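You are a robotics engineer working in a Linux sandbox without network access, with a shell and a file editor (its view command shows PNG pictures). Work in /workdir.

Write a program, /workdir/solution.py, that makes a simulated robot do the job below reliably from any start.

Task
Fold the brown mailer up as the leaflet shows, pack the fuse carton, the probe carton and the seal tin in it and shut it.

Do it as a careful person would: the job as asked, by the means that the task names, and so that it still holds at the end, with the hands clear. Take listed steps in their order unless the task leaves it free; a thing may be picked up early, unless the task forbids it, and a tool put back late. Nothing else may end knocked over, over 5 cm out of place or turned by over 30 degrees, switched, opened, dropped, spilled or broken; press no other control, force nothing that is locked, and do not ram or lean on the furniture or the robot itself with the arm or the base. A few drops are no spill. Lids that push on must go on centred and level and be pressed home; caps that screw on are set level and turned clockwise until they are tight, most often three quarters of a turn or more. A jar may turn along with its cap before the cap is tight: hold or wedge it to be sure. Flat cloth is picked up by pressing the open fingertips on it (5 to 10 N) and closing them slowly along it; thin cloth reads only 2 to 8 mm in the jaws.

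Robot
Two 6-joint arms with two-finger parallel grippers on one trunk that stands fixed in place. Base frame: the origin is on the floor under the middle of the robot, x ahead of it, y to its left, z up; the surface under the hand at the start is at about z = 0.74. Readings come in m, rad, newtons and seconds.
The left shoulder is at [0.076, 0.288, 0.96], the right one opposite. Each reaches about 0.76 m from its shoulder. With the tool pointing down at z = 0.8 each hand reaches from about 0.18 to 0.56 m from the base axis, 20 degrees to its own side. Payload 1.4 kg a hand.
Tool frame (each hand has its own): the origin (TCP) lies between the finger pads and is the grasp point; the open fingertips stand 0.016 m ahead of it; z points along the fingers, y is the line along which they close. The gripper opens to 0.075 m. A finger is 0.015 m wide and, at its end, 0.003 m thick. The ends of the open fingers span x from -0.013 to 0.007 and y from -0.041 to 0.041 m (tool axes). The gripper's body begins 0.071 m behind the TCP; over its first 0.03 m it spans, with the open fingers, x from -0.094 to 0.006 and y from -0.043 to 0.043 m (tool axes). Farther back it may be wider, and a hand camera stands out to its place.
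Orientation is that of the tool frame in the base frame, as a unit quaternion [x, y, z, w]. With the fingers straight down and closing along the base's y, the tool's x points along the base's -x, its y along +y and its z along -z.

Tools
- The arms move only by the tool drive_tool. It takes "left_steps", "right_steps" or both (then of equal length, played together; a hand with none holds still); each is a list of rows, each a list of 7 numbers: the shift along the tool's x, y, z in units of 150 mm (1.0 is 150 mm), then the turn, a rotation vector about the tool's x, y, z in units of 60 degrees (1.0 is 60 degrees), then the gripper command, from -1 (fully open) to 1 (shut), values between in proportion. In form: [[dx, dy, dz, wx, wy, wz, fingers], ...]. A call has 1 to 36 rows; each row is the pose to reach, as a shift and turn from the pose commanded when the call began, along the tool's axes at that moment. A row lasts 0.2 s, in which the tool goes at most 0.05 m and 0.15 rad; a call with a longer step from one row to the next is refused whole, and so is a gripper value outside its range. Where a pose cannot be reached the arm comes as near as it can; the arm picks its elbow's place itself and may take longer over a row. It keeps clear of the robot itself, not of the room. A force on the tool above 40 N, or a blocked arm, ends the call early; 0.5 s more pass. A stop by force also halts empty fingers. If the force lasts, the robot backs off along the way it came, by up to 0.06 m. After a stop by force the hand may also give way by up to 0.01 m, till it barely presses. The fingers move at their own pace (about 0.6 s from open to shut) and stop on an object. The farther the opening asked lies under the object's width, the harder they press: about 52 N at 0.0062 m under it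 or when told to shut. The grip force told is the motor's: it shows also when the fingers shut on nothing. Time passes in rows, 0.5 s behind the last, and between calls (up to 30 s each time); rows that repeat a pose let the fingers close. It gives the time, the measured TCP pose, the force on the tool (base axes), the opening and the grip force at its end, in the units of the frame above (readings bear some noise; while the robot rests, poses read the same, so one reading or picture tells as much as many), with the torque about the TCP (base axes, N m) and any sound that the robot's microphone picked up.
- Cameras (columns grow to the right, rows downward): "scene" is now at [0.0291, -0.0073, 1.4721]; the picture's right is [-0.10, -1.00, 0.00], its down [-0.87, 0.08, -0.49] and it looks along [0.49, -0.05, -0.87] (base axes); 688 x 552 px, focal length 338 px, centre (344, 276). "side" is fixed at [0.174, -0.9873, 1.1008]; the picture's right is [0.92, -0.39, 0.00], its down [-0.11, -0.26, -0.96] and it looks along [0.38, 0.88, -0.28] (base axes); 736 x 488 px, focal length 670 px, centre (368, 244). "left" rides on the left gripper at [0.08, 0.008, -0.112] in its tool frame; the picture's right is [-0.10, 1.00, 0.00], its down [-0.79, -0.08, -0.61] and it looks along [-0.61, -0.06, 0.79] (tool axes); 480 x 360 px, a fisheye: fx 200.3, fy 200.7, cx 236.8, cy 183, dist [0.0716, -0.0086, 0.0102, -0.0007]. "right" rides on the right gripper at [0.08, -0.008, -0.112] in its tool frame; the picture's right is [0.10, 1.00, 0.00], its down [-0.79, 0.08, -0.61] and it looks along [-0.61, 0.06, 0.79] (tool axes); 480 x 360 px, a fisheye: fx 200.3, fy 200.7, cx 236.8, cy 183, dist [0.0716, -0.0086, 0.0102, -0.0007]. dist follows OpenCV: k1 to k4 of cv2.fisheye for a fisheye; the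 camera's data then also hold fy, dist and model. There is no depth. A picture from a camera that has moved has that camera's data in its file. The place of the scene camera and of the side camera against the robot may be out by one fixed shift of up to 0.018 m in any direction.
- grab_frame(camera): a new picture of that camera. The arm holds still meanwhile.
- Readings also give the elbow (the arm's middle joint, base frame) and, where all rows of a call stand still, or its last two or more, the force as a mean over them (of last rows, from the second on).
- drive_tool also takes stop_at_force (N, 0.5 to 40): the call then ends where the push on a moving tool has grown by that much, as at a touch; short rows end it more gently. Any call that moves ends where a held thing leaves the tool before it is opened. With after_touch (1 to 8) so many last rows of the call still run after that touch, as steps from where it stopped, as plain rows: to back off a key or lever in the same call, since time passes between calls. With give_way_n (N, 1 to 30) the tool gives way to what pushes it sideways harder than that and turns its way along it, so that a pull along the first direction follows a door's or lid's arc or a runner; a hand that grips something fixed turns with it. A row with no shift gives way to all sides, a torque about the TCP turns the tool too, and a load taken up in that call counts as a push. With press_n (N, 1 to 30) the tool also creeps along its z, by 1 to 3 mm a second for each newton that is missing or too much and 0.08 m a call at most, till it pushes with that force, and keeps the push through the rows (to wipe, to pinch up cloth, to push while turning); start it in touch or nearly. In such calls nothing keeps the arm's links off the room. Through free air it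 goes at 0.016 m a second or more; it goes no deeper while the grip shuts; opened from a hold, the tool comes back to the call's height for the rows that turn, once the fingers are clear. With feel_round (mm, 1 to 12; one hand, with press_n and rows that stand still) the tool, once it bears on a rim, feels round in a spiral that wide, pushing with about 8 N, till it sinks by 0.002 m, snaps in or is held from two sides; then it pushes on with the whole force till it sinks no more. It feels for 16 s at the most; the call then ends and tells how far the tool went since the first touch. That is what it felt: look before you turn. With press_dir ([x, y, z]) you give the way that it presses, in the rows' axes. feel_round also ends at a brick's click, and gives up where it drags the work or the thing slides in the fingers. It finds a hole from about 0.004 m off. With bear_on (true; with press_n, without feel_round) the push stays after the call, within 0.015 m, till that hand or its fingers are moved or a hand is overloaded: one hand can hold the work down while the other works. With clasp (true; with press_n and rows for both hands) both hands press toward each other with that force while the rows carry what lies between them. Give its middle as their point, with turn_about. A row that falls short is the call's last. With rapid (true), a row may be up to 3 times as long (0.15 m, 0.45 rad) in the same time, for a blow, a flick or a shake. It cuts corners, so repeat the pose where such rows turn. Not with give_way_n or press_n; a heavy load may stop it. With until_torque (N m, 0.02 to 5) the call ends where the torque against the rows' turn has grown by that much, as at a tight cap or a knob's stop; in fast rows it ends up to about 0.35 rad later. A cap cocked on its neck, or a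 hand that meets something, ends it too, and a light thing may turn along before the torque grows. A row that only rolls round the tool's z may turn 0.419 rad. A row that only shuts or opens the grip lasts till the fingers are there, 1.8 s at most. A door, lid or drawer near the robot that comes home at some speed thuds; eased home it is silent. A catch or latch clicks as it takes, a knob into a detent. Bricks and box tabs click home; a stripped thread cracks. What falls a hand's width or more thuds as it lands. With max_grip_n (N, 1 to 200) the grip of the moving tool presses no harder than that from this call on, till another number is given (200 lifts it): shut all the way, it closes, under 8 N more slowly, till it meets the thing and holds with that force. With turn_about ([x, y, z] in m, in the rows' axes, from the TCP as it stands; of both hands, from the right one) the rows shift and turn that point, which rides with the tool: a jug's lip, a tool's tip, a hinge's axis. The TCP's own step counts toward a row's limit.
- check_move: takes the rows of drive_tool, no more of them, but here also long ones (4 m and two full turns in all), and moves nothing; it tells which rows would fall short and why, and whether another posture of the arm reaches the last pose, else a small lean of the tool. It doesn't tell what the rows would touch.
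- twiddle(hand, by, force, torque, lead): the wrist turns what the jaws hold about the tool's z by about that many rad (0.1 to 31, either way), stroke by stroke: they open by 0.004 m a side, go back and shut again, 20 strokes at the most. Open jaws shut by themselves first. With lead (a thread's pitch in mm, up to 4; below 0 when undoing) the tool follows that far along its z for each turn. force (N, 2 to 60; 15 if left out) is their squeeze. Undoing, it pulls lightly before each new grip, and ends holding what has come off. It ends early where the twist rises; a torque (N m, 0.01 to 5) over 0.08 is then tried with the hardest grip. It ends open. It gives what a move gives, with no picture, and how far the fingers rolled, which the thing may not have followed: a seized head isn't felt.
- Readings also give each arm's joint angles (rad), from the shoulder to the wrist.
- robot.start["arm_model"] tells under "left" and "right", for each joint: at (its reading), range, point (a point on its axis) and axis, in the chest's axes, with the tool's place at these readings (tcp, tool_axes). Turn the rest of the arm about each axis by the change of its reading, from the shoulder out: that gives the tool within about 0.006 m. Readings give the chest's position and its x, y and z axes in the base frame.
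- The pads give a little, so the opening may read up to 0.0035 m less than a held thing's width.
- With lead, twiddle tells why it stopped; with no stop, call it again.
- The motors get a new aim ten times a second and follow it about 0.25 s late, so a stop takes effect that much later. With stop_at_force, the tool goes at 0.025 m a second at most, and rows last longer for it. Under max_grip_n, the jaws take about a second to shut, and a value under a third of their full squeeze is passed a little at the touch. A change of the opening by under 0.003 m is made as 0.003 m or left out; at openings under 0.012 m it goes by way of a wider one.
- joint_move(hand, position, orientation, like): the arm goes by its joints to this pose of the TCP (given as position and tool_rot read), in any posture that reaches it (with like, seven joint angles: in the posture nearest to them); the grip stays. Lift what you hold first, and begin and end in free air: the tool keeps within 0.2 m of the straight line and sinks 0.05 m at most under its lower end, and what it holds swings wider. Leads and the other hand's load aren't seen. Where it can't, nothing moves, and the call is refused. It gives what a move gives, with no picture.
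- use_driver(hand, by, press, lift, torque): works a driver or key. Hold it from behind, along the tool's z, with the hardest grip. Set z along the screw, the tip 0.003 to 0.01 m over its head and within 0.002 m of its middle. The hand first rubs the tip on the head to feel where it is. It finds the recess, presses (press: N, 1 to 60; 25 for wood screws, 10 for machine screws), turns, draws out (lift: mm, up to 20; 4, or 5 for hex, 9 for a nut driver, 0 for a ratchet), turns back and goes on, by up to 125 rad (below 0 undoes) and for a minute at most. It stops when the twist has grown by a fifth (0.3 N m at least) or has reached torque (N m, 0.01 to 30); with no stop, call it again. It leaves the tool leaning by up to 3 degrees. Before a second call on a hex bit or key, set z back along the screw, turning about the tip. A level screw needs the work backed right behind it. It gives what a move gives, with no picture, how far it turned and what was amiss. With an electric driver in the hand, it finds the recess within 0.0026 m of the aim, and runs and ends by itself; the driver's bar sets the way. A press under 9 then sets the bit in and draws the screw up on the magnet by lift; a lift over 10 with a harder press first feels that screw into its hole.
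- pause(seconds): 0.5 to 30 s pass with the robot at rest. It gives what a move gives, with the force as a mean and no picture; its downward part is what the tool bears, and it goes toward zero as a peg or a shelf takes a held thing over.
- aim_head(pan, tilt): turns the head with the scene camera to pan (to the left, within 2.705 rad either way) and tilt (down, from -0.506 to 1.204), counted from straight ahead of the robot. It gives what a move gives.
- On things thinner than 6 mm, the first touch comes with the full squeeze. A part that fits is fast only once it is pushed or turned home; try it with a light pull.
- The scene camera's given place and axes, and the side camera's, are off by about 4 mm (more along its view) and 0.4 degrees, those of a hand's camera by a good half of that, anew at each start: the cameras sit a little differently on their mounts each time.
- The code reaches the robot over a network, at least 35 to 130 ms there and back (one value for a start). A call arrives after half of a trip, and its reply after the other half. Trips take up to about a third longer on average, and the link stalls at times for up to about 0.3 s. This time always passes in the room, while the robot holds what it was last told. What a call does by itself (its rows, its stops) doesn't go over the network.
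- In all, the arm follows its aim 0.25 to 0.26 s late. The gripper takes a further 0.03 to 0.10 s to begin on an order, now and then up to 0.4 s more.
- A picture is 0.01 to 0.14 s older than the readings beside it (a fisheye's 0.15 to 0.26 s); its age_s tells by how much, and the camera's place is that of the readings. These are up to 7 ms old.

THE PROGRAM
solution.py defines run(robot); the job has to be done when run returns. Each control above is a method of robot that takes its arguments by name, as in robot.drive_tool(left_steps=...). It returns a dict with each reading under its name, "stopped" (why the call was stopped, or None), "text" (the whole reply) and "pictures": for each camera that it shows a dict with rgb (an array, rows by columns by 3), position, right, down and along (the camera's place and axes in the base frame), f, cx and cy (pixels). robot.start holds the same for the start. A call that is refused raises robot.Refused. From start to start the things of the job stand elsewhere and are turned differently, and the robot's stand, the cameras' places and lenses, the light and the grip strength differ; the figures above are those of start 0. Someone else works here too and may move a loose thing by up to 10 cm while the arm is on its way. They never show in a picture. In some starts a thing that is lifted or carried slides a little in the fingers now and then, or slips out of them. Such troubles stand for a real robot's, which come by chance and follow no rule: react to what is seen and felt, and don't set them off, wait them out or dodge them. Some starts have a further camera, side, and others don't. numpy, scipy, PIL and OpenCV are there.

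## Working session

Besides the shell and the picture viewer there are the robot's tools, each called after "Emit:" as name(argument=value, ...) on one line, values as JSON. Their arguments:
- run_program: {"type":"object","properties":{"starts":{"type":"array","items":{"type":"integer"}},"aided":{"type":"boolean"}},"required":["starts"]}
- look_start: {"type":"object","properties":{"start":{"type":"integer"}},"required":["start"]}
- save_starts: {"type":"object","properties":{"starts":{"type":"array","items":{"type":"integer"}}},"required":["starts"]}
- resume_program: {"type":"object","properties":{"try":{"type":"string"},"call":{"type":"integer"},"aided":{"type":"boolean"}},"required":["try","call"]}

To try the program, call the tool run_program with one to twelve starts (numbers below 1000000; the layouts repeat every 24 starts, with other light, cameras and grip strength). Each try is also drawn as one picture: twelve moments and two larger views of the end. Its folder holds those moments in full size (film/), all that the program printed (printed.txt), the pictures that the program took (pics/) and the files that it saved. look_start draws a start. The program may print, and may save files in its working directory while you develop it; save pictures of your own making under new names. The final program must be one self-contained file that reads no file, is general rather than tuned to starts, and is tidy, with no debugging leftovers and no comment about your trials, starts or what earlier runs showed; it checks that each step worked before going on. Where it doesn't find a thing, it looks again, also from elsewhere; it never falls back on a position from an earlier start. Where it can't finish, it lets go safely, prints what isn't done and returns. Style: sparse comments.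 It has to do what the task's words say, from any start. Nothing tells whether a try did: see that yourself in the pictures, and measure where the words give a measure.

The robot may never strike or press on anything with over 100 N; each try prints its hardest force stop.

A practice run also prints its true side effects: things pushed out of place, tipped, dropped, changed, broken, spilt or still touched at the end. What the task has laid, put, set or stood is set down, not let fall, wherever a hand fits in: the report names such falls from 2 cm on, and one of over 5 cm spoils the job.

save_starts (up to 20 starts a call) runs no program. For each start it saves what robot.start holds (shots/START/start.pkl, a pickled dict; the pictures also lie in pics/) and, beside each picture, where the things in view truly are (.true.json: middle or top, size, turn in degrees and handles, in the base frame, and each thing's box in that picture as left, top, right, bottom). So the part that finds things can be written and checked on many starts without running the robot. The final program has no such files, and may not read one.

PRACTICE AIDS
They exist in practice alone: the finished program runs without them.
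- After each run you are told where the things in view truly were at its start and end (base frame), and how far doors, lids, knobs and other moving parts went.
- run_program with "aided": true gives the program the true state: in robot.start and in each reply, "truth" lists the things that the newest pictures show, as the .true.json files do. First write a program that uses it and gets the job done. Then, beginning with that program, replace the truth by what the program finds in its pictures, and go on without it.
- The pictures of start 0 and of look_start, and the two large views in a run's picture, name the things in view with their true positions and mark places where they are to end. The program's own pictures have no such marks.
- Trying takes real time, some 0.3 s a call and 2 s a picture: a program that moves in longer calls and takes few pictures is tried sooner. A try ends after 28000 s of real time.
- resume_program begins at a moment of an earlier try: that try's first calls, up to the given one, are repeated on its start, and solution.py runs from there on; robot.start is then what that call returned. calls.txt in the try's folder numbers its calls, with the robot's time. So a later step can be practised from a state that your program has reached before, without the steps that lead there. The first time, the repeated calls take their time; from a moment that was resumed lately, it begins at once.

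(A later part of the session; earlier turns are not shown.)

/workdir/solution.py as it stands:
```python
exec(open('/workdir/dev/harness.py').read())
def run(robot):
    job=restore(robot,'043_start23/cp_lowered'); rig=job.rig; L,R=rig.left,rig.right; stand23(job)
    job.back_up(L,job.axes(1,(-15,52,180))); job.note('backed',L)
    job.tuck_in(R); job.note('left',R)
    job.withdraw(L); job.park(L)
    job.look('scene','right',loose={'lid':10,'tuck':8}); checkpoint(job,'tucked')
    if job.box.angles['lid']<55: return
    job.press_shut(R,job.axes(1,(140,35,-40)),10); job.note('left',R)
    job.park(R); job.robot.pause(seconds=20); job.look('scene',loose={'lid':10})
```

View /workdir/pics/m.png

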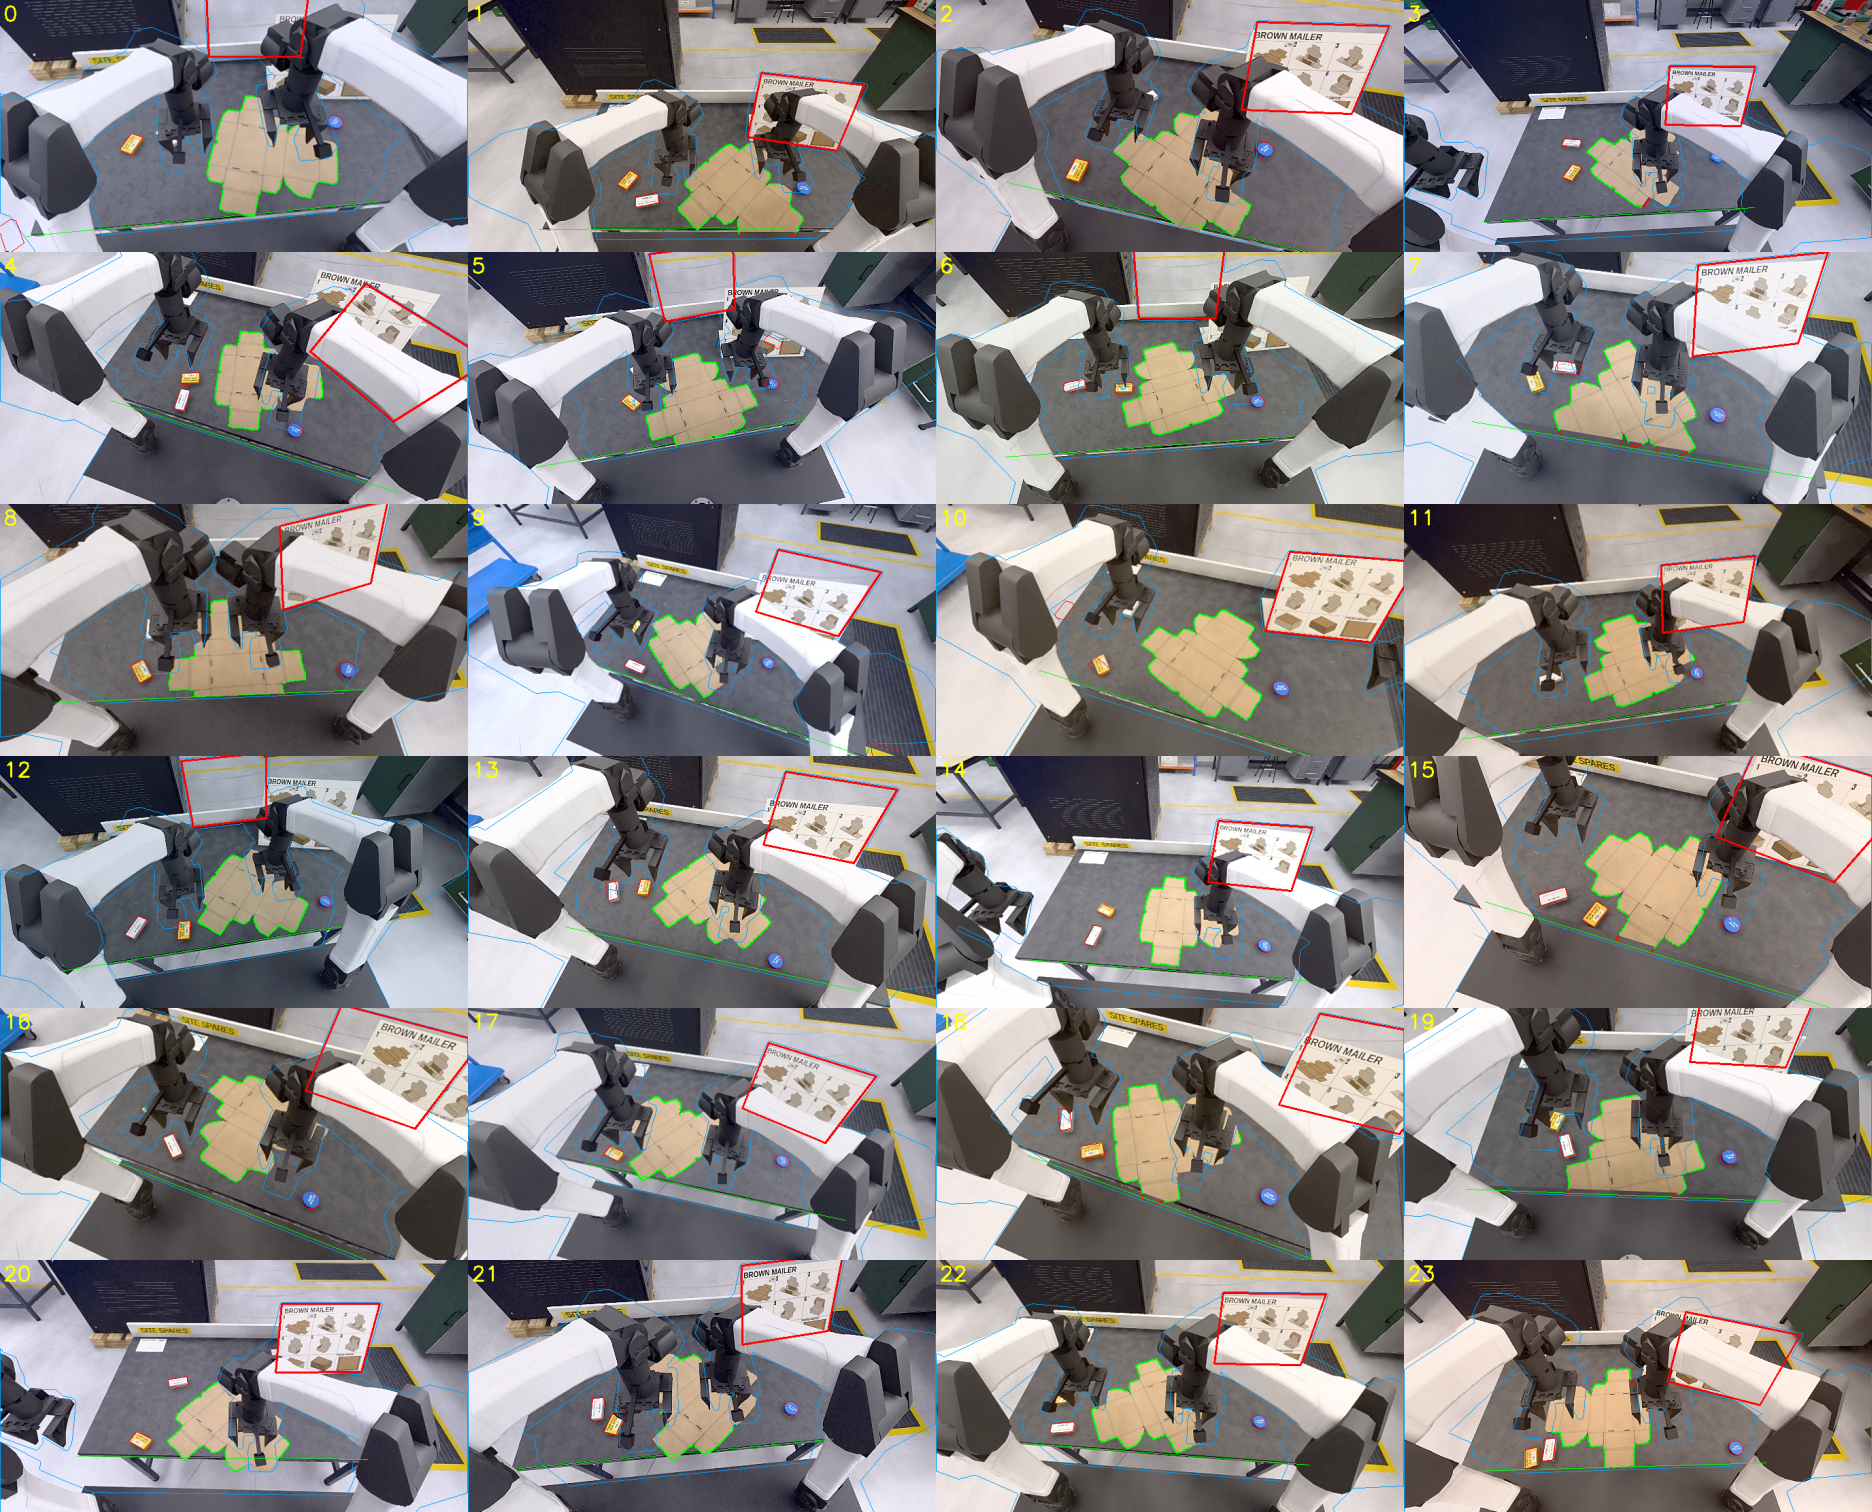

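```bash
cd /workdir/runs; for r in 023 026 027 038 042 043 047; do echo "#### $r"; grep -v "^exec\|^$" ${r}_start23/solution.py | cut -c1-260; done; for r in 023 026 038 042 043 047; do echo "## $r"; grep " fit " ${r}_start23/out.txt | cut -c1-230 | sed 's/  */ /g'; done
```

```text
#### 023
def run(robot):
    job=restore(robot,'016_start23/cp_cal'); rig=job.rig; L,R=rig.left,rig.right
    job.slide(swing(job.box.T,flat_pose(385,-60,0)),[R]); job.park(R); job.look(shift=15)
    job.hold(L,25,-15,job.axes(1,(-80,50,180)),16)
    job.pry(R,'front',(25,-129.3),dict(front=54),10,job.axes(1,(90,5,180),(90,-10,180)))
    job.withdraw(R,job.box.dir(0,-40,10)); job.withdraw(L); job.park(L); job.look('scene','right',scan=dict(front=(0,40))); checkpoint(job,'pryfront')
    job.hold(R,0,195,job.axes(1,(110,55,200)),14)
    job.pry(L,'tuck',(0,TUCK_END),dict(tuck=46),10,job.axes(1,(-90,5,180),(-90,-10,180)))
    job.withdraw(L,job.box.dir(0,40,10)); job.withdraw(R); job.hold(R,0,20,job.axes(1,(80,50,180)),14)
    job.look('scene','left',scan=dict(tuck=(0,30))); checkpoint(job,'pried')
    angles=np.linspace(0,85,12)
    way=job.get_under(L,'back','tuck',(0,TUCK_END-18),angles,job.axes(1,(-90,50,180),(-90,50,180)),dict(lid=7))
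    job.fold_along(L,way,angles,'back','tuck',0,0)
    job.look('scene','left',scan=dict(back=(0,60)),loose=dict(lid=4,tuck=4)); assert job.box.angles['back']>20
    job.withdraw(R); job.hold(R,0,-48,job.axes(1,(73,65,173)),16,job.box.but(dict(back=140,front=0)))
    job.crease(L,'back','lid',(0,200),job.axes(1,(-87,73,-170),(-90,45,180),(-49,26,-173)),30,firm=1,bent=dict(lid=job.box.angles['lid']+5))
    job.withdraw(R,job.box.dir(0,-25,25)); job.park(R); job.look('scene','left',scan=dict(back=(40,100)),loose=dict(front=5,lid=4,tuck=4)); checkpoint(job,'back')
    job.lead_by_tuck(L,flat_pose(425,0,-90)); job.park(L); job.look(shift=20,loose=dict(back=4,lid=3,front=3)); checkpoint(job,'turned')
    job.hold(L,-50,20,job.axes(1,(8,39,172)),16,job.box.but(dict(front=140)))
    job.look(loose=dict(front=3))
    angles=np.linspace(job.box.angles['front'],140,12)
    way=job.get_under(R,'front','front',(32,-116),angles,job.axes(1,(114,45,0),(137,34,0),(153,36,0)))
    job.fold_along(R,way,angles,'front','front',30,2)
    job.look('scene','right',scan=dict(front=(0,100)))
    checkpoint(job,'front'); assert job.box.angles['front']>60
    for arm,m,tag in ((R,1,'+'),(L,-1,'-')):
        other=rig.other(arm)
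        if m<0: job.withdraw(arm); job.park(arm); job.hold(other,62,10,job.axes(m,(10,35,172)),12)
        for name,y,keys in (('front_ear',-82,((170,60,-56),(158,57,-76),(169,40,-90))),('back_ear',82,((167,59,-87),(131,38,-102),(108,29,-113)))):
            job.crease(arm,name+tag,name+tag,(m*140,y),job.axes(m,*keys),3,firm=1)
            job.look('scene',arm.name,scan={name+tag:(0,100)},loose=dict(front=4,back=4))
    job.withdraw(R); job.park(L); job.park(R); job.look(loose=dict(front=4,back=4)); checkpoint(job,'ears')
#### 026
def run(robot):
    job=restore(robot,'023_start23/cp_turned'); rig=job.rig; L,R=rig.left,rig.right; stand23(job)
    job.hold(L,21,25,job.axes(1,(10,47,180)),14,job.box.but(dict(front=138)))
    angles=np.linspace(job.box.angles['front'],138,12)
    way=job.get_under(R,'front','front',(59,-116),angles,job.axes(1,(100,45,0),(134,50,-7),(164,57,-14)))
    job.fold_along(R,way,angles,'front',60)
    job.look('scene','right',scan=dict(front=(40,100)),loose=dict(back=4))
    checkpoint(job,'front'); assert job.box.angles['front']>60
    for arm,m,tag in ((R,1,'+'),(L,-1,'-')):
        other=rig.other(arm)
        if m<0: job.withdraw(arm); job.park(arm)
        else: job.withdraw(other)
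        job.hold(other,-m*15,0,job.axes(m,(2,40,181)),12)
        for name,y,keys in (('front',-84,((170,60,-56),(158,57,-76),(169,40,-90))),('back',84,((167,59,-87),(131,38,-102),(108,29,-113)))):
            ear=name+'_ear'+tag
            job.crease(arm,ear,ear,(m*140,y),job.axes(m,*keys),5,bent={name:job.box.angles[name]+2},drag=0.7)
            job.look('scene',arm.name,scan={ear:(40,100)},loose=dict(front=3,back=3))
    job.withdraw(R); job.park(L); job.park(R); job.look(loose=dict(front=4,back=4)); checkpoint(job,'ears')
    m,arm,tag=1,R,'+'
    job.hold(L,-20,0,job.axes(1,(2,40,181)),15,job.box,job.box.but({'outer+':100,'inner+':80}))
    job.pry(R,'inner+',(EDGE_X,0),{'inner+':50},9,job.axes(1,(104,21,-90),(79,20,-90)))
    job.withdraw(R,job.box.dir(40,0,10)); job.look('scene','right',scan={'inner+':(0,40)},loose={'outer+':3}); checkpoint(job,'pryside')
    angles=np.linspace(job.box.angles['outer+'],90,10)
    way=job.get_under(R,'outer+','inner+',(222,0),angles,job.axes(1,(173,54,-90),(164,50,-93),(150,38,-89)),{'inner+':35,'top+':7})
    job.fold_along(R,way,angles,'outer+',3)
    job.look('scene','right',scan={'outer+':(10,70),'inner+':(0,60)}); checkpoint(job,'lifted')
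    way=job.roll_way(R,1,-5,job.axes(1,(156,48,-89),(129,31,-90),(137,23,-90),(92,27,-90)))
    job.approach(R,way[0],job.box.dir(25,0,10))
    for a,b in((0,5),(5,7),(7,9),(9,11),(11,13)):
        job.move(R,*way[a:b],speed=40); job.note('roll',R)
        assert np.linalg.norm(R.spot()-R.aim.spot())<25
    job.grip(R,40); job.note('squeezed',R); job.let_go(R,40); job.note('let go',R)
    job.box=job.box.but({'outer+':90,'top+':90,'inner+':90})
    job.withdraw(R,job.box.dir(0,-15,70)); job.park(R); job.note('end'); checkpoint(job,'side1')
#### 027
def run(robot):
    job=restore(robot,'026_start23/cp_ears'); rig=job.rig; L,R=rig.left,rig.right; stand23(job)
    job.box=job.box.but({'front':70,'front_ear+':95,'front_ear-':98,'back_ear+':83,'back_ear-':83})
    m,arm,tag=1,R,'+'
    job.hold(L,-20,0,job.axes(1,(2,40,181)),15,job.box,job.box.but({'outer+':100,'inner+':80}))
    job.right_wall(R,1,'back',job.axes(1,(90,40,-90)))
    job.right_wall(R,1,'front',job.axes(1,(90,20,-90))); job.note('after',R)
    job.pry(R,'inner+',(EDGE_X,0),{'inner+':50},9,job.axes(1,(104,21,-90),(79,20,-90)))
    job.withdraw(R,job.box.dir(40,0,10)); job.look('scene','right',scan={'inner+':(0,40)},loose={'outer+':3,'front':3,'back':3}); checkpoint(job,'pryside')
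    angles=np.linspace(job.box.angles['outer+'],88,10)
    way=job.get_under(R,'outer+','inner+',(222,0),angles,job.axes(1,(173,54,-90),(164,50,-93),(150,38,-89)),{'inner+':28,'top+':8})
    job.fold_along(R,way,angles,'outer+',3)
    job.look('scene','right',loose={'outer+':5,'inner+':5}); checkpoint(job,'lifted')
    way=job.roll_way(R,1,-5,job.axes(1,(156,48,-89),(129,31,-90),(137,23,-90),(92,27,-90)))
    job.approach(R,way[0],job.box.dir(25,0,10))
    for a,b in((0,7),(7,9),(9,10),(10,11),(11,12),(12,13)):
        job.move(R,*way[a:b],speed=40,still=4); job.note('roll',R)
        if b==9: checkpoint(job,"half")
        assert np.linalg.norm(R.spot()-R.aim.spot())<35
    job.grip(R,60); job.note('squeezed',R); job.let_go(R,40); job.note('let go',R)
    job.box=job.box.but({'outer+':90,'top+':90,'inner+':90})
    job.withdraw(R,job.box.dir(0,-15,70)); job.park(R); job.note('end'); checkpoint(job,'side1')
#### 038
def run(robot):
    job=restore(robot,'036_start23/cp_side1'); rig=job.rig; L,R=rig.left,rig.right; stand23(job)
    job.box=job.box.but(rolled(1)|dict(front=88,back=88,lid=0))
    m,arm,t=-1,L,'-'
    job.hold(R,-m*15,0,job.axes(m,(12,37,175)),15,job.box,job.box.but({'outer'+t:100,'inner'+t:80}))
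    for _ in range(3):
        job.pry(arm,'inner'+t,(m*EDGE_X,0),{'inner'+t:50},9,job.axes(m,(110,25,-90),(90,30,-90)))
        job.withdraw(arm,job.box.dir(m*40,0,10)); job.look('scene',arm.name,scan={'inner'+t:(0,40)},loose={'outer'+t:3})
        if job.box.angles['inner'+t]>8: break
    angles=np.linspace(job.box.angles['outer'+t],88,10)
    way=job.get_under(arm,'outer'+t,'inner'+t,(m*222,0),angles,job.axes(m,(168,53,-94),(161,50,-96),(134,41,-109)),{'inner'+t:28,'top'+t:8})
    job.fold_along(arm,way,angles,'outer'+t,3)
    job.look('scene',arm.name,loose={'outer'+t:5,'inner'+t:5}); checkpoint(job,'lifted')
    job.roll_in(arm,m,job.axes(m,(156,56,-90),(122,44,-91),(95,33,-89),(68,36,-90))); job.note('rolled in',arm)
    job.press_home(arm,m,(180,62,0),18); log('clicks',rig.clicks)
    job.withdraw(R); job.park(L); job.park(R); job.look(loose=dict(lid=3,tuck=4)); checkpoint(job,'tray')
#### 042
def run(robot):
    job=restore(robot,'040_start23/cp_broken'); rig=job.rig; L,R=rig.left,rig.right; stand23(job)
    m,arm,t=-1,L,'-'
    job.withdraw(R); job.hold_side(R,1); job.note('held',R)
    job.roll_in(arm,m)
    log('seated',job.seat(arm,m),rig.clicks); job.note('end',arm)
    job.leave_side(R,1); job.park(L); job.park(R); job.look(loose=dict(lid=3,tuck=4)); checkpoint(job,'tray')
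#### 043
def run(robot):
    job=restore(robot,'042_start23/cp_tray'); rig=job.rig; L,R=rig.left,rig.right; stand23(job)
    job.box=job.box.but({'front':89,'back':89})
    for m,arm,o in((1,R,L),(-1,L,R)):
        job.hold_wall(o,0,flat_pose(405,0,-90) if m==1 else None); job.note('held',o); job.look('scene',o.name)
        job.fold_wing(arm,m,job.axes(m,(175,59,-105),(166,65,-84),(132,75,-78))); job.note('wing left',arm)
        if m==1:
            job.park(R); job.leave_wall(L,0); job.park(L); job.look(loose={'lid':6,'tuck':4,'wing+':10})
    job.look('scene','left',loose={'lid':6,'tuck':4,'wing+':10,'wing-':10}); checkpoint(job,'wings')
    job.fold_tuck(L,job.axes(-1,(180,45,-90))); job.note('tuck left',L)
    job.leave_wall(R,0); job.park(R); job.look('scene','left',loose={'lid':8,'tuck':15}); checkpoint(job,'tuck')
    job.lower_lid(L,job.axes(-1,(180,45,-90)),76); job.note('lid left',L)
    job.look('scene','left',loose={'lid':15,'tuck':8}); checkpoint(job,'lowered')
#### 047
def run(robot):
    job=restore(robot,'043_start23/cp_lowered'); rig=job.rig; L,R=rig.left,rig.right; stand23(job)
    job.back_up(L,job.axes(1,(-15,52,180))); job.note('backed',L)
    job.tuck_in(R); job.note('left',R)
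    job.withdraw(L); job.park(L)
    job.look('scene','right',loose={'lid':10,'tuck':8}); checkpoint(job,'tucked')
    if job.box.angles['lid']<55: return
    job.press_shut(R,job.axes(1,(140,35,-40)),10); job.note('left',R)
    job.park(R); job.robot.pause(seconds=20); job.look('scene',loose={'lid':10})
## 023
[50] fit m=1.00 n=171 [383.6 -36.9 740. ] 4.0 | true [387, -38, 741] 3.0 
[66] fit m=0.99 n=239 [384.1 -36.8 740. ] 4.2 | true [387, -38, 741] 3.0 front=11~2(17)
[84] fit m=0.98 n=238 [384. -37.2 740. ] 4.2 | true [386, -38, 741] 3.0 tuck=19~1(19)
[94] fit m=0.98 n=276 [383. -36.5 740. ] 4.1 | true [386, -38, 741] 3.0 back=31~1(29) lid=-4~2(-0) tuck=21~1(19)
[109] fit m=0.98 n=344 [384.3 -36.5 740. ] 4.1 | true [387, -38, 741] 3.0 back=79~1(79) front=12~3(nan) lid=1~1(1) tuck=21~1(19)
[117] fit m=0.94 n=185 [439.6 -2.8 740. ] -89.9 | true [443, -5, 741] -91.0 back=80~1(nan) lid=-2~1(nan) front=15~1(nan)
[121] fit m=0.93 n=147 [439.6 -2.7 740. ] -89.9 | true [443, -5, 741] -91.0 front=15~1(17)
[132] fit m=0.27 n=193 [444.2 -8.6 740. ] -84.1 | true [483, -6, 741] -76.0 front=54~1(19)
## 026
[133] fit m=0.95 n=302 [439.8 -3.2 740. ] -89.8 | true [444, -6, 741] -91.0 front=64~1(136) back=79~0(78)
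[146] fit m=0.96 n=312 [441.9 -0.6 740. ] -90.0 | true [446, -4, 741] -91.0 front_ear+=79~4(95) front=68~1(68) back=78~0(78)
[155] fit m=0.95 n=326 [441.7 -1.6 740. ] -90.1 | true [446, -4, 741] -91.0 back_ear+=77~4(83) front=64~0(68) back=73~0(73)
[169] fit m=0.99 n=310 [442.3 -1.4 740. ] -90.0 | true [446, -4, 741] -91.0 front_ear-=79~4(98) front=70~1(70) back=73~0(73)
[178] fit m=1.00 n=366 [441.7 -2.1 740. ] -89.9 | true [446, -4, 741] -91.0 back_ear-=79~2(83) front=67~0(70) back=73~0(73)
[182] fit m=0.94 n=215 [442.3 -1. 740. ] -90.0 | true [446, -4, 741] -91.0 front=64~2(nan) back=74~0(nan)
[198] fit m=0.94 n=312 [442. -1.2 740. ] -90.1 | true [446, -4, 741] -91.0 inner+=14~1(13) outer+=0~1(0)
[209] fit m=0.75 n=422 [443.5 -0.8 740. ] -89.5 | true [446, -4, 741] -91.0 outer+=47~0(49) inner+=1~4(16)
## 038
[290] fit m=0.92 n=305 [441.2 3.7 740. ] -88.1 | true [445, 2, 741] -89.0 inner-=26~1(25) outer-=1~0(nan)
[301] fit m=0.92 n=394 [440.9 6.5 739.9] -88.6 | true [445, 2, 741] -89.0 outer-=45~0(nan) inner-=25~0(26)
[323] fit m=0.75 n=206 [441.5 3.2 739.9] -88.2 | true [445, 3, 741] -90.0 lid=-1~1(nan) tuck=18~2(nan)
## 042
[340] fit m=0.94 n=201 [447.8 0.3 739.9] -90.9 | true [452, -2, 741] -92.0 lid=1~1(nan) tuck=17~2(nan)
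## 043
[348] fit m=0.89 n=199 [405.9 -1.4 740. ] -88.6 | true [411, 0, 742] -91.0 
[365] fit m=0.99 n=204 [406.7 1. 740. ] -89.7 | true [411, 0, 741] -91.0 lid=-1~1(nan) tuck=16~2(nan) wing+=95~1(94)
[372] fit m=0.94 n=191 [406.1 3.5 740. ] -90.0 | true [410, -1, 742] -91.0 
[386] fit m=0.94 n=340 [406.4 2.6 740. ] -89.8 | true [410, 0, 742] -91.0 lid=-2~0(nan) tuck=18~1(nan) wing+=92~9(94) wing-=99~1(97)
[400] fit m=0.96 n=523 [408.2 0.7 740. ] -89.2 | true [413, -2, 741] -90.0 lid=-1~0(-1) tuck=59~1(58)
[411] fit m=0.97 n=442 [402.1 1.4 740. ] -88.7 | true [407, -1, 741] -90.0 lid=43~0(42) tuck=56~1(58)
## 047
[431] fit m=0.97 n=226 [406. -0.1 740. ] -87.2 | true [409, -2, 741] -88.0 lid=66~0(64) tuck=103~2(105)
[442] fit m=0.98 n=183 [403.1 -2. 740. ] -87.3 | true [408, -4, 741] -88.0 lid=88~9(nan)
```

```bash
cd /workdir/runs; for r in 034 035 036 040; do echo "#### $r"; grep -v "^exec\|^$" ${r}_start23/solution.py | cut -c1-230; done; for r in 034 040 042; do echo "## $r"; cd ../dev; ./o.sh $r 'outer|top|inner|front|back' | cut -c1-210 | head -34; cd ../runs; done; cat ../dev/o.sh
```

```text
#### 034
def run(robot):
    job=restore(robot,'027_start23/cp_lifted'); rig=job.rig; L,R=rig.left,rig.right; stand23(job)
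    job.box=job.box.but({'front_ear-':98,'back_ear-':83,'front':82,'back':76,'inner+':16})
    job.withdraw(L)
    job.hold_ears(L,-1,(0,62,180)); checkpoint(job,'ears')
    way=job.roll_way(R,1,-5,job.axes(1,(156,48,-89),(129,31,-90),(137,23,-90),(92,27,-90)))
    job.approach(R,way[0],job.box.dir(25,0,10))
    for a,b in((0,7),(7,11),(11,13)):
        job.move(R,*way[a:b],speed=40,still=3); job.note('roll',R)
    job.grip(R,50); job.note('squeezed',R); checkpoint(job,'squeezed')
    job.let_go(R,13); job.note('eased',R); job.grip(R,10)
    here=Aim(R.T,0.,point=(-2.5,0,16))
    job.move(R,here.shifted(-8*EZ).but(force=-20*EZ),speed=30,still=2); job.note('dragged',R)
    job.move(R,Aim(R.T,0.)); job.let_go(R,18); job.note('let go',R); checkpoint(job,'letgo')
    up=Aim(R.T,18.); up=up.shifted((BENCH+85-up.spot()[2])*EZ)
    job.move(R,up,up.but(width=2.)); job.note('above',R)
    for f in (10,20,28):
        job.move(R,up.shifted(-13*EZ-1.5*job.box.dir(1,0)).but(width=2.,force=-f*EZ),speed=30,still=2); job.note('pressed',R)
    job.withdraw(R,50*EZ); job.note('end',R)
#### 035
def run(robot):
    job=restore(robot,'034_start23/cp_ears'); rig=job.rig; L,R=rig.left,rig.right; stand23(job)
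    way=job.roll_way(R,1,-8,job.axes(1,(156,56,-90),(122,44,-91),(95,33,-89),(68,36,-90)))
    job.approach(R,way[0],job.box.dir(25,0,10))
    for a,b in((0,7),(7,10),(10,12),(12,13)):
        job.move(R,*way[a:b],speed=40,still=3); job.note('roll',R)
    job.grip(R,25); job.note('squeezed',R); checkpoint(job,'squeezed')
    def tilted(aim,a):
        c=aim.spot();return aim.but(T=turn_about(c,job.box.dir(0,-1),a)@aim.T)
    here=Aim(R.T,0.,point=(-2.5,0,16))
    job.move(R,tilted(here,-10).but(force=-2*EZ),speed=30,still=2); job.note('upright',R); checkpoint(job,'upright')
    job.let_go(R,R.width+4); job.note('eased',R); job.grip(R,12); job.note('regripped',R)
    here=Aim(R.T,0.,point=(-2.5,0,16))
    job.move(R,here.but(force=-10*EZ),tilted(here,14).but(force=-10*EZ),speed=30,still=2); job.note('tilted',R)
    job.move(R,tilted(here,14).shifted(-4*EZ).but(force=-20*EZ),speed=30,still=2); job.note('dragged',R)
    job.move(R,Aim(R.T,0.)); job.let_go(R,44); job.note('let go',R); checkpoint(job,'letgo')
#### 036
def run(robot):
    job=restore(robot,'035_start23/cp_letgo'); rig=job.rig; L,R=rig.left,rig.right; stand23(job)
    job.box=job.box.but({'outer+':90,'top+':75,'inner+':105,'front_ear+':90,'back_ear+':90,'front_ear-':100})
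    job.withdraw(R,-60*R.aim.T[:3,2]); job.withdraw(L); job.park(L)
    job.look('scene',scan={'back':(70,95)})
    aim=aim_at(job.box.at(91,0,72),job.axes(1,(180,62,0))[0],12.,(6,0,2))
    log('room',job.room(R,aim,job.around(R,touched=offspring('outer+'))))
    job.approach(R,aim,30*EZ)
    for f in (6,12,18,24):
        job.move(R,aim.but(force=-f*EZ),speed=30,still=2); job.note('pressed',R)
    job.withdraw(R,50*EZ); job.note('end',R); checkpoint(job,'side1')
#### 040
def run(robot):
    job=restore(robot,'038_start23/cp_lifted'); rig=job.rig; L,R=rig.left,rig.right; stand23(job)
    m,arm,t=-1,L,'-'
    job.break_top(arm,m)
    job.look('scene',arm.name,loose={'outer'+t:5,'inner'+t:10,'top'+t:10}); checkpoint(job,'broken')
    job.roll_in(arm,m); job.note('rolled in',arm)
    job.press_home(arm,m,(180,62,0),18); log('clicks',rig.clicks)
    job.withdraw(R); job.park(L); job.park(R); job.look(loose=dict(lid=3,tuck=4)); checkpoint(job,'tray')
## 034
[230] on ears l at [-93.4 2.7 67.2] off [ 1.3 -0.7 -0.9] push [-0.9 -0.7 -6.4] felt [ 0. -0.8 -7.2] w 53.2
      box [444, -3, 741] -90.0 0 back=75 back_ear-=83 front=86 front_ear-=98 inner+=16 top+=1
[232] ears held l at [-92.3 -0. 59.5] off [2.3 0. 0.9] push [ -0.8 -0.7 -11.9] felt [ 0.1 0.2 -12.3] w 21.6
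      box [444, -3, 741] -90.0 0 back=85 back_ear-=82 front=90 front_ear-=98 inner+=16 top+=1
== checkpoint ears call 233 t=560
   stroke right room 13 bend 39 [(156, 48, -89), (129, 31, -90), (137, 23, -90), (92, 27, -90)]
[236] roll r at [51. -4.8 75.4] off [ 3. 0.2 -3.5] push [ 0.4 -1.1 -0.9] felt [ 0.2 -0.3 -2.9] w 73.0
      box [444, -3, 741] -90.0 0 back_ear+=90 back_ear-=82 front_ear+=91 front_ear-=98 inner+=42 outer+=90 top+=46
[238] roll r at [68.9 -5.4 36. ] off [-1.1 -0.4 -0.3] push [ 0.1 0.3 -1.7] felt [0.5 0.6 0.1] w 31.6
      box [444, -3, 741] -90.0 0 back_ear+=89 back_ear-=82 front=90 front_ear+=90 front_ear-=98 inner+=56 outer+=89 top+=92
[240] roll r at [82.9 -5.4 35.8] off [-8. -0.4 5.1] push [ 1.9 -0.5 2.6] felt [-4.1 3.7 -4.5] w 19.4
      box [444, -3, 743] -90.0 1 back_ear+=90 back_ear-=84 front=90 front_ear+=90 front_ear-=100 inner+=68 outer+=89 outer-=1 top+=94
[242] squeezed r at [82.9 -5.2 35.9] off [-8. -0.2 5.2] push [ 1.9 -0.6 2.5] felt [-4.1 3.2 -4.6] w 19.2
      box [444, -3, 743] -90.0 1 back_ear+=90 back_ear-=84 front=90 front_ear+=90 front_ear-=100 inner+=70 outer+=89 outer-=1 top+=93
== checkpoint squeezed call 243 t=578
[244] eased r at [82.9 -5.1 36. ] off [-8. -0.1 5.3] push [ 1.9 -0.6 2.5] felt [-3.9 3.2 -4.5] w 19.0
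      box [444, -3, 743] -90.0 1 back_ear+=90 back_ear-=84 front=90 front_ear+=90 front_ear-=100 inner+=71 outer+=89 outer-=1 top+=92
[247] dragged r at [88.6 2.8 29.6] off [ 0.3 1.4 -2.1] push [ 0.6 -2.4 -17.3] felt [ -0.8 1.4 -22.2] w 22.2
      box [444, -3, 741] -90.0 0 back_ear+=89 back_ear-=83 front=90 front_ear+=90 front_ear-=98 inner+=73 outer+=89 outer-=1 top+=91
[250] let go r at [89.8 3.4 28.6] off [ 1.2 0.2 -1.3] push [ 0.5 -1.9 2.3] felt [-0.7 0.8 -2.2] w 19.4
      box [444, -3, 741] -90.0 0 back_ear+=90 back_ear-=83 front=90 front_ear+=90 front_ear-=99 inner+=84 outer+=89 outer-=1 top+=83
== checkpoint letgo call 251 t=588
[252] above r at [91. -1.5 75.2] off [ 1.2 -4.9 -9.9] push [ 0.5 -1.2 3.4] felt [-0. 0.2 4.3] w 13.2
      box [441, -7, 756] -92.0 8 back=83 back_ear+=89 back_ear-=82 front_ear+=90 front_ear-=99 inner+=92 outer+=89 outer-=8 top+=78
[254] pressed r at [ 93.9 -10.3 50.5] off [ 5.7 -13.7 -21.6] push [ 1.9 -4.4 -0.4] felt [-1. -0.9 -4.7] w 12.8
      box [436, -5, 742] -94.0 0 back_ear+=90 back_ear-=71 front_ear+=90 front_ear-=93 inner+=94 outer+=90 outer-=1 top+=77
[256] pressed r at [ 94.8 -12.2 49.4] off [ 6.6 -15.6 -22.7] push [ 2.3 -5.2 -10.2] felt [ -0.5 -1.2 -17.2] w 12.4
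      box [436, -5, 741] -94.0 0 back_ear+=90 back_ear-=70 front_ear+=90 front_ear-=93 inner+=96 outer+=90 outer-=1 top+=76
   ![258] stopped in row 6 (right hand): the arm was blocked; the commanded pose is now the measured one
[259] pressed r at [92.5 -8. 50.5] off [0. 0. 0.] push [ 0.3 -0.9 0.4] felt [-0.5 0. -1.4] w 10.6
      box [440, -2, 742] -94.0 1 back_ear+=90 back_ear-=70 front_ear+=90 front_ear-=93 inner+=103 outer+=90 top+=71
[261] end r at [110.4 -23.6 82.1] off [ 18. -15.7 -18.4] push [-2.3 1.6 1.3] felt [-0.7 -0.4 1.5] w 10.0
      box [422, -23, 769] -95.0 5 back_ear+=90 back_ear-=32 front_ear+=90 front_ear-=91 inner+=107 inner-=1 outer+=90 top+=70 top-=1
## 040
[304] top loaded l at [-85.2 -13.7 80.7] off [-2.4 -5.7 -4.6] push [ 5.6 1.7 -7.7] felt [ 6.2 1.6 -6. ] w 0.0
      box [445, 2, 741] -89.0 0 back=88 back_ear+=90 back_ear-=90 front=88 front_ear-=97 inner+=86 inner-=44 outer+=90 outer-=90 top+=94 top-=23
[306] top broken l at [-70.5 -20.7 46.4] off [ 9.2 -12.7 -11.2] push [-3. -1.2 -2.4] felt [-1.9 -1.1 -4.2] w 0.0
      box [445, 2, 741] -89.0 0 back=88 back_ear+=90 back_ear-=89 front=88 front_ear-=89 inner+=86 inner-=70 outer+=90 outer-=88 top+=94 top-=76
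[310] fit m=0.94 n=388 [441.4 4.1 739.9] -88.4 | true [445, 2, 741] -89.0 outer-=49~0(48) inner-=48~4(37) top-=28~3(41)
== checkpoint broken call 310 t=678
   stroke left room 12 bend 7 [(42, 45, -90), (85, 34, -90), (112, 36, -90)]
[313] half l at [-50.7 -6.9 64.1] off [-3.2 1.1 2. ] push [ 1.8 1.6 -6.1] felt [ 1.9 1.5 -3.8] w 65.0
      box [445, 2, 741] -89.0 0 back=88 back_ear+=90 back_ear-=88 front=88 front_ear-=99 inner+=86 inner-=62 outer+=90 outer-=75 top+=94 top-=54
[315] more l at [-68.7 -6.8 31.7] off [3.4 1.2 1.8] push [-0.4 0.1 -1.2] felt [ 1.4 1.7 -2. ] w 29.8
      box [445, 2, 741] -89.0 0 back=88 back_ear+=90 back_ear-=90 front=91 front_ear-=93 inner+=86 inner-=74 outer+=90 outer-=90 top+=94 top-=81
   ![317] stopped in row 5 (left hand): the held thing left the tool; the commanded pose is now the measured one
[318] rolled l at [-84.2 -6.7 32.8] off [0. 0. 0.] push [-0. -0.3 0.8] felt [ 0.5 0.2 -0. ] w 14.8
      box [445, 1, 742] -89.0 0 back=88 back_ear+=90 back_ear-=90 front=91 front_ear-=91 inner+=86 inner-=109 outer+=90 outer-=90 top+=94 top-=69
[321] tilted 6 to 2 l at [-90.4 0.8 39.1] off [ 1.3 0. -0.6] push [-0.3 -0.2 -1.4] felt [-0. 0.2 -2.6] w 8.8
      box [446, -2, 742] -88.0 0 back=88 back_ear+=90 back_ear-=90 front=91 front_ear-=90 inner+=86 inner-=114 outer+=90 outer-=90 top+=94 top-=66
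[323] eased l at [-90.6 0.1 38. ] off [ 1. -0.7 -1.6] push [-0.6 -1. -0.4] felt [-1.1 -0.6 -1.1] w 13.0
      box [446, -1, 741] -88.0 0 back=88 back_ear+=90 back_ear-=90 front=91 front_ear-=90 inner+=86 inner-=109 outer+=90 outer-=90 top+=94 top-=67
   ![326] heard: click, click
[326] tilted 2 to 17 l at [-72.8 1.3 36.8] off [19.1 2.5 -0.7] push [-2.7 -2.8 -2. ] felt [ 2.9 0.6 -10.2] w 14.4
      box [453, -18, 741] -87.0 0 back=88 back_ear+=90 back_ear-=90 front=91 front_ear-=90 inner+=86 inner-=100 outer+=90 outer-=90 top+=94 top-=80
[330] rolled in l at [-66.4 -36.1 81.4] off [-4.3 -2.7 -3.1] push [0.4 0.1 0.1] felt [-0.5 -0.8 -0. ] w 44.0
      box [453, -18, 741] -87.0 0 back=89 back_ear+=90 back_ear-=90 front=91 front_ear-=90 inner+=86 inner-=100 outer+=90 outer-=90 top+=94 top-=79
   ![332] stopped in row 18 (left hand): the held thing left the tool; the commanded pose is now the measured one
[336] pressed l at [-89.7 -0.7 71.8] off [ 1.3 -0.7 -0.2] push [ -0.5 -0.5 -18.5] felt [ 0.9 1.6 -20. ] w 12.4
      box [454, -14, 742] -123.0 0 back=89 back_ear+=90 back_ear-=90 front=90 front_ear-=90 inner+=86 inner-=94 outer+=90 outer-=90 top+=94 top-=86
clicks 2
[342] fit m=0.88 n=206 [467.3 -19.1 739.9] -110.8 | true [471, -23, 741] -112.0 lid=-1~1(nan) tuck=19~2(nan)
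== checkpoint tray call 342 t=737
## 042
[315] held r at [ 93. -22.1 80.8] off [-2.5 3.9 8.8] push [ -0.1 0.6 -14.9] felt [ 0. 2. -16.7] w 10.0
      box [452, 8, 742] -92.0 0 back=88 front_ear+=90 front_ear-=89 inner+=86 inner-=37 outer+=90 outer-=47 top+=94 top-=40
   stroke left room 12 bend 5 [(42, 45, -90), (85, 34, -90), (97, 34, -90)]
[319] half l at [-53.1 -13.4 55.6] off [-5.6 -5.4 -6.5] push [ 0.6 0.6 -2.7] felt [ 1.3 1.3 -1.2] w 65.2
      box [451, 7, 742] -92.0 0 back=88 back_ear-=89 front=88 front_ear+=90 front_ear-=89 inner+=86 inner-=58 outer+=90 outer-=81 top+=94 top-=63
[321] more l at [-75.8 -9.9 30.1] off [-3.7 -1.9 0.3] push [ 0.9 1.2 -2.9] felt [ 1.3 0.6 -2. ] w 29.4
      box [451, 7, 742] -92.0 0 back=88 back_ear-=90 front=88 front_ear+=90 front_ear-=91 inner+=86 inner-=71 outer+=90 outer-=90 top+=94 top-=87
[323] rolled l at [-89.3 -7.6 34.6] off [1.5 0.4 4.1] push [-0.4 0. 1.8] felt [ 3. 2. -1.9] w 16.2
      box [453, 6, 743] -92.0 1 back=88 back_ear-=90 front=88 front_ear+=90 front_ear-=91 inner+=86 inner-=107 outer+=90 outer-=90 top+=94 top-=69
   ![325] heard: click, click
[325] astride l at [-92.1 -30.1 81. ] off [-0.6 -4.1 9. ] push [ 2.4 6. -8. ] felt [ 1.2 5.5 -10.1] w 18.0
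      box [455, 4, 741] -93.0 0 back=88 back_ear-=90 front_ear+=90 front_ear-=90 inner+=86 inner-=98 outer+=90 outer-=90 top+=94 top-=81
[327] palm on l at [-89.2 -29.9 80. ] off [ 2.3 -3.9 8. ] push [ 1. 4.3 -25. ] felt [ -1. 4.6 -26.9] w 17.8
      box [455, 4, 741] -93.0 0 back=88 back_ear-=90 front_ear+=90 front_ear-=90 inner+=86 inner-=88 outer+=90 outer-=90 top+=94 top-=92
[329] shut l at [-92.8 -29.6 80.5] off [ 2.7 -3.6 8.5] push [ 1.1 4.5 -25.7] felt [ 0.3 5.3 -24.8] w 10.0
      box [455, 4, 741] -93.0 0 back=88 back_ear-=90 front_ear+=90 front_ear-=90 inner+=86 inner-=88 outer+=90 outer-=90 top+=94 top-=93
[331] pressed l at [-93.9 -33. 74.9] off [ 1.6 -7. 2.9] push [ 0.3 3.6 -31.8] felt [ 0.6 5.5 -31.7] w 10.0
      box [455, 4, 741] -93.0 0 back=88 back_ear-=90 front_ear+=90 front_ear-=90 inner+=86 inner-=88 outer+=90 outer-=90 top+=94 top-=93
seated True 2
[334] end l at [-92.7 -54.2 150.4] off [-1.2 -3.2 -1.6] push [ 0.2 0.8 -0.1] felt [2.3 2.1 0.8] w 37.0
      box [455, 4, 742] -93.0 0 back=89 back_ear-=90 front_ear+=90 front_ear-=90 inner+=86 inner-=87 outer+=90 outer-=90 top+=94 top-=92
[340] fit m=0.94 n=201 [447.8 0.3 739.9] -90.9 | true [452, -2, 741] -92.0 lid=1~1(nan) tuck=17~2(nan)
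== checkpoint tray call 340 t=736
#!/bin/bash
# compact log: o.sh RUN [regex of angles to keep]
grep -v "\]     [lr] at" /workdir/runs/$1*/out.txt | python3 -c "
import sys,re
keep=sys.argv[1]
for l in sys.stdin:
    l=l.rstrip()
    if ' box [' in l:
        h,*r=re.split(r' (?=[a-z_+-]+=)',l); l=re.sub(r'^\[\d+\] .*? box','      box',h)+' '+' '.join(sorted(x for x in r if re.search(keep,x)))
    print(re.sub(r'(?<=\S)  +',' ',l)[:190])
" "${2:-.}"
```

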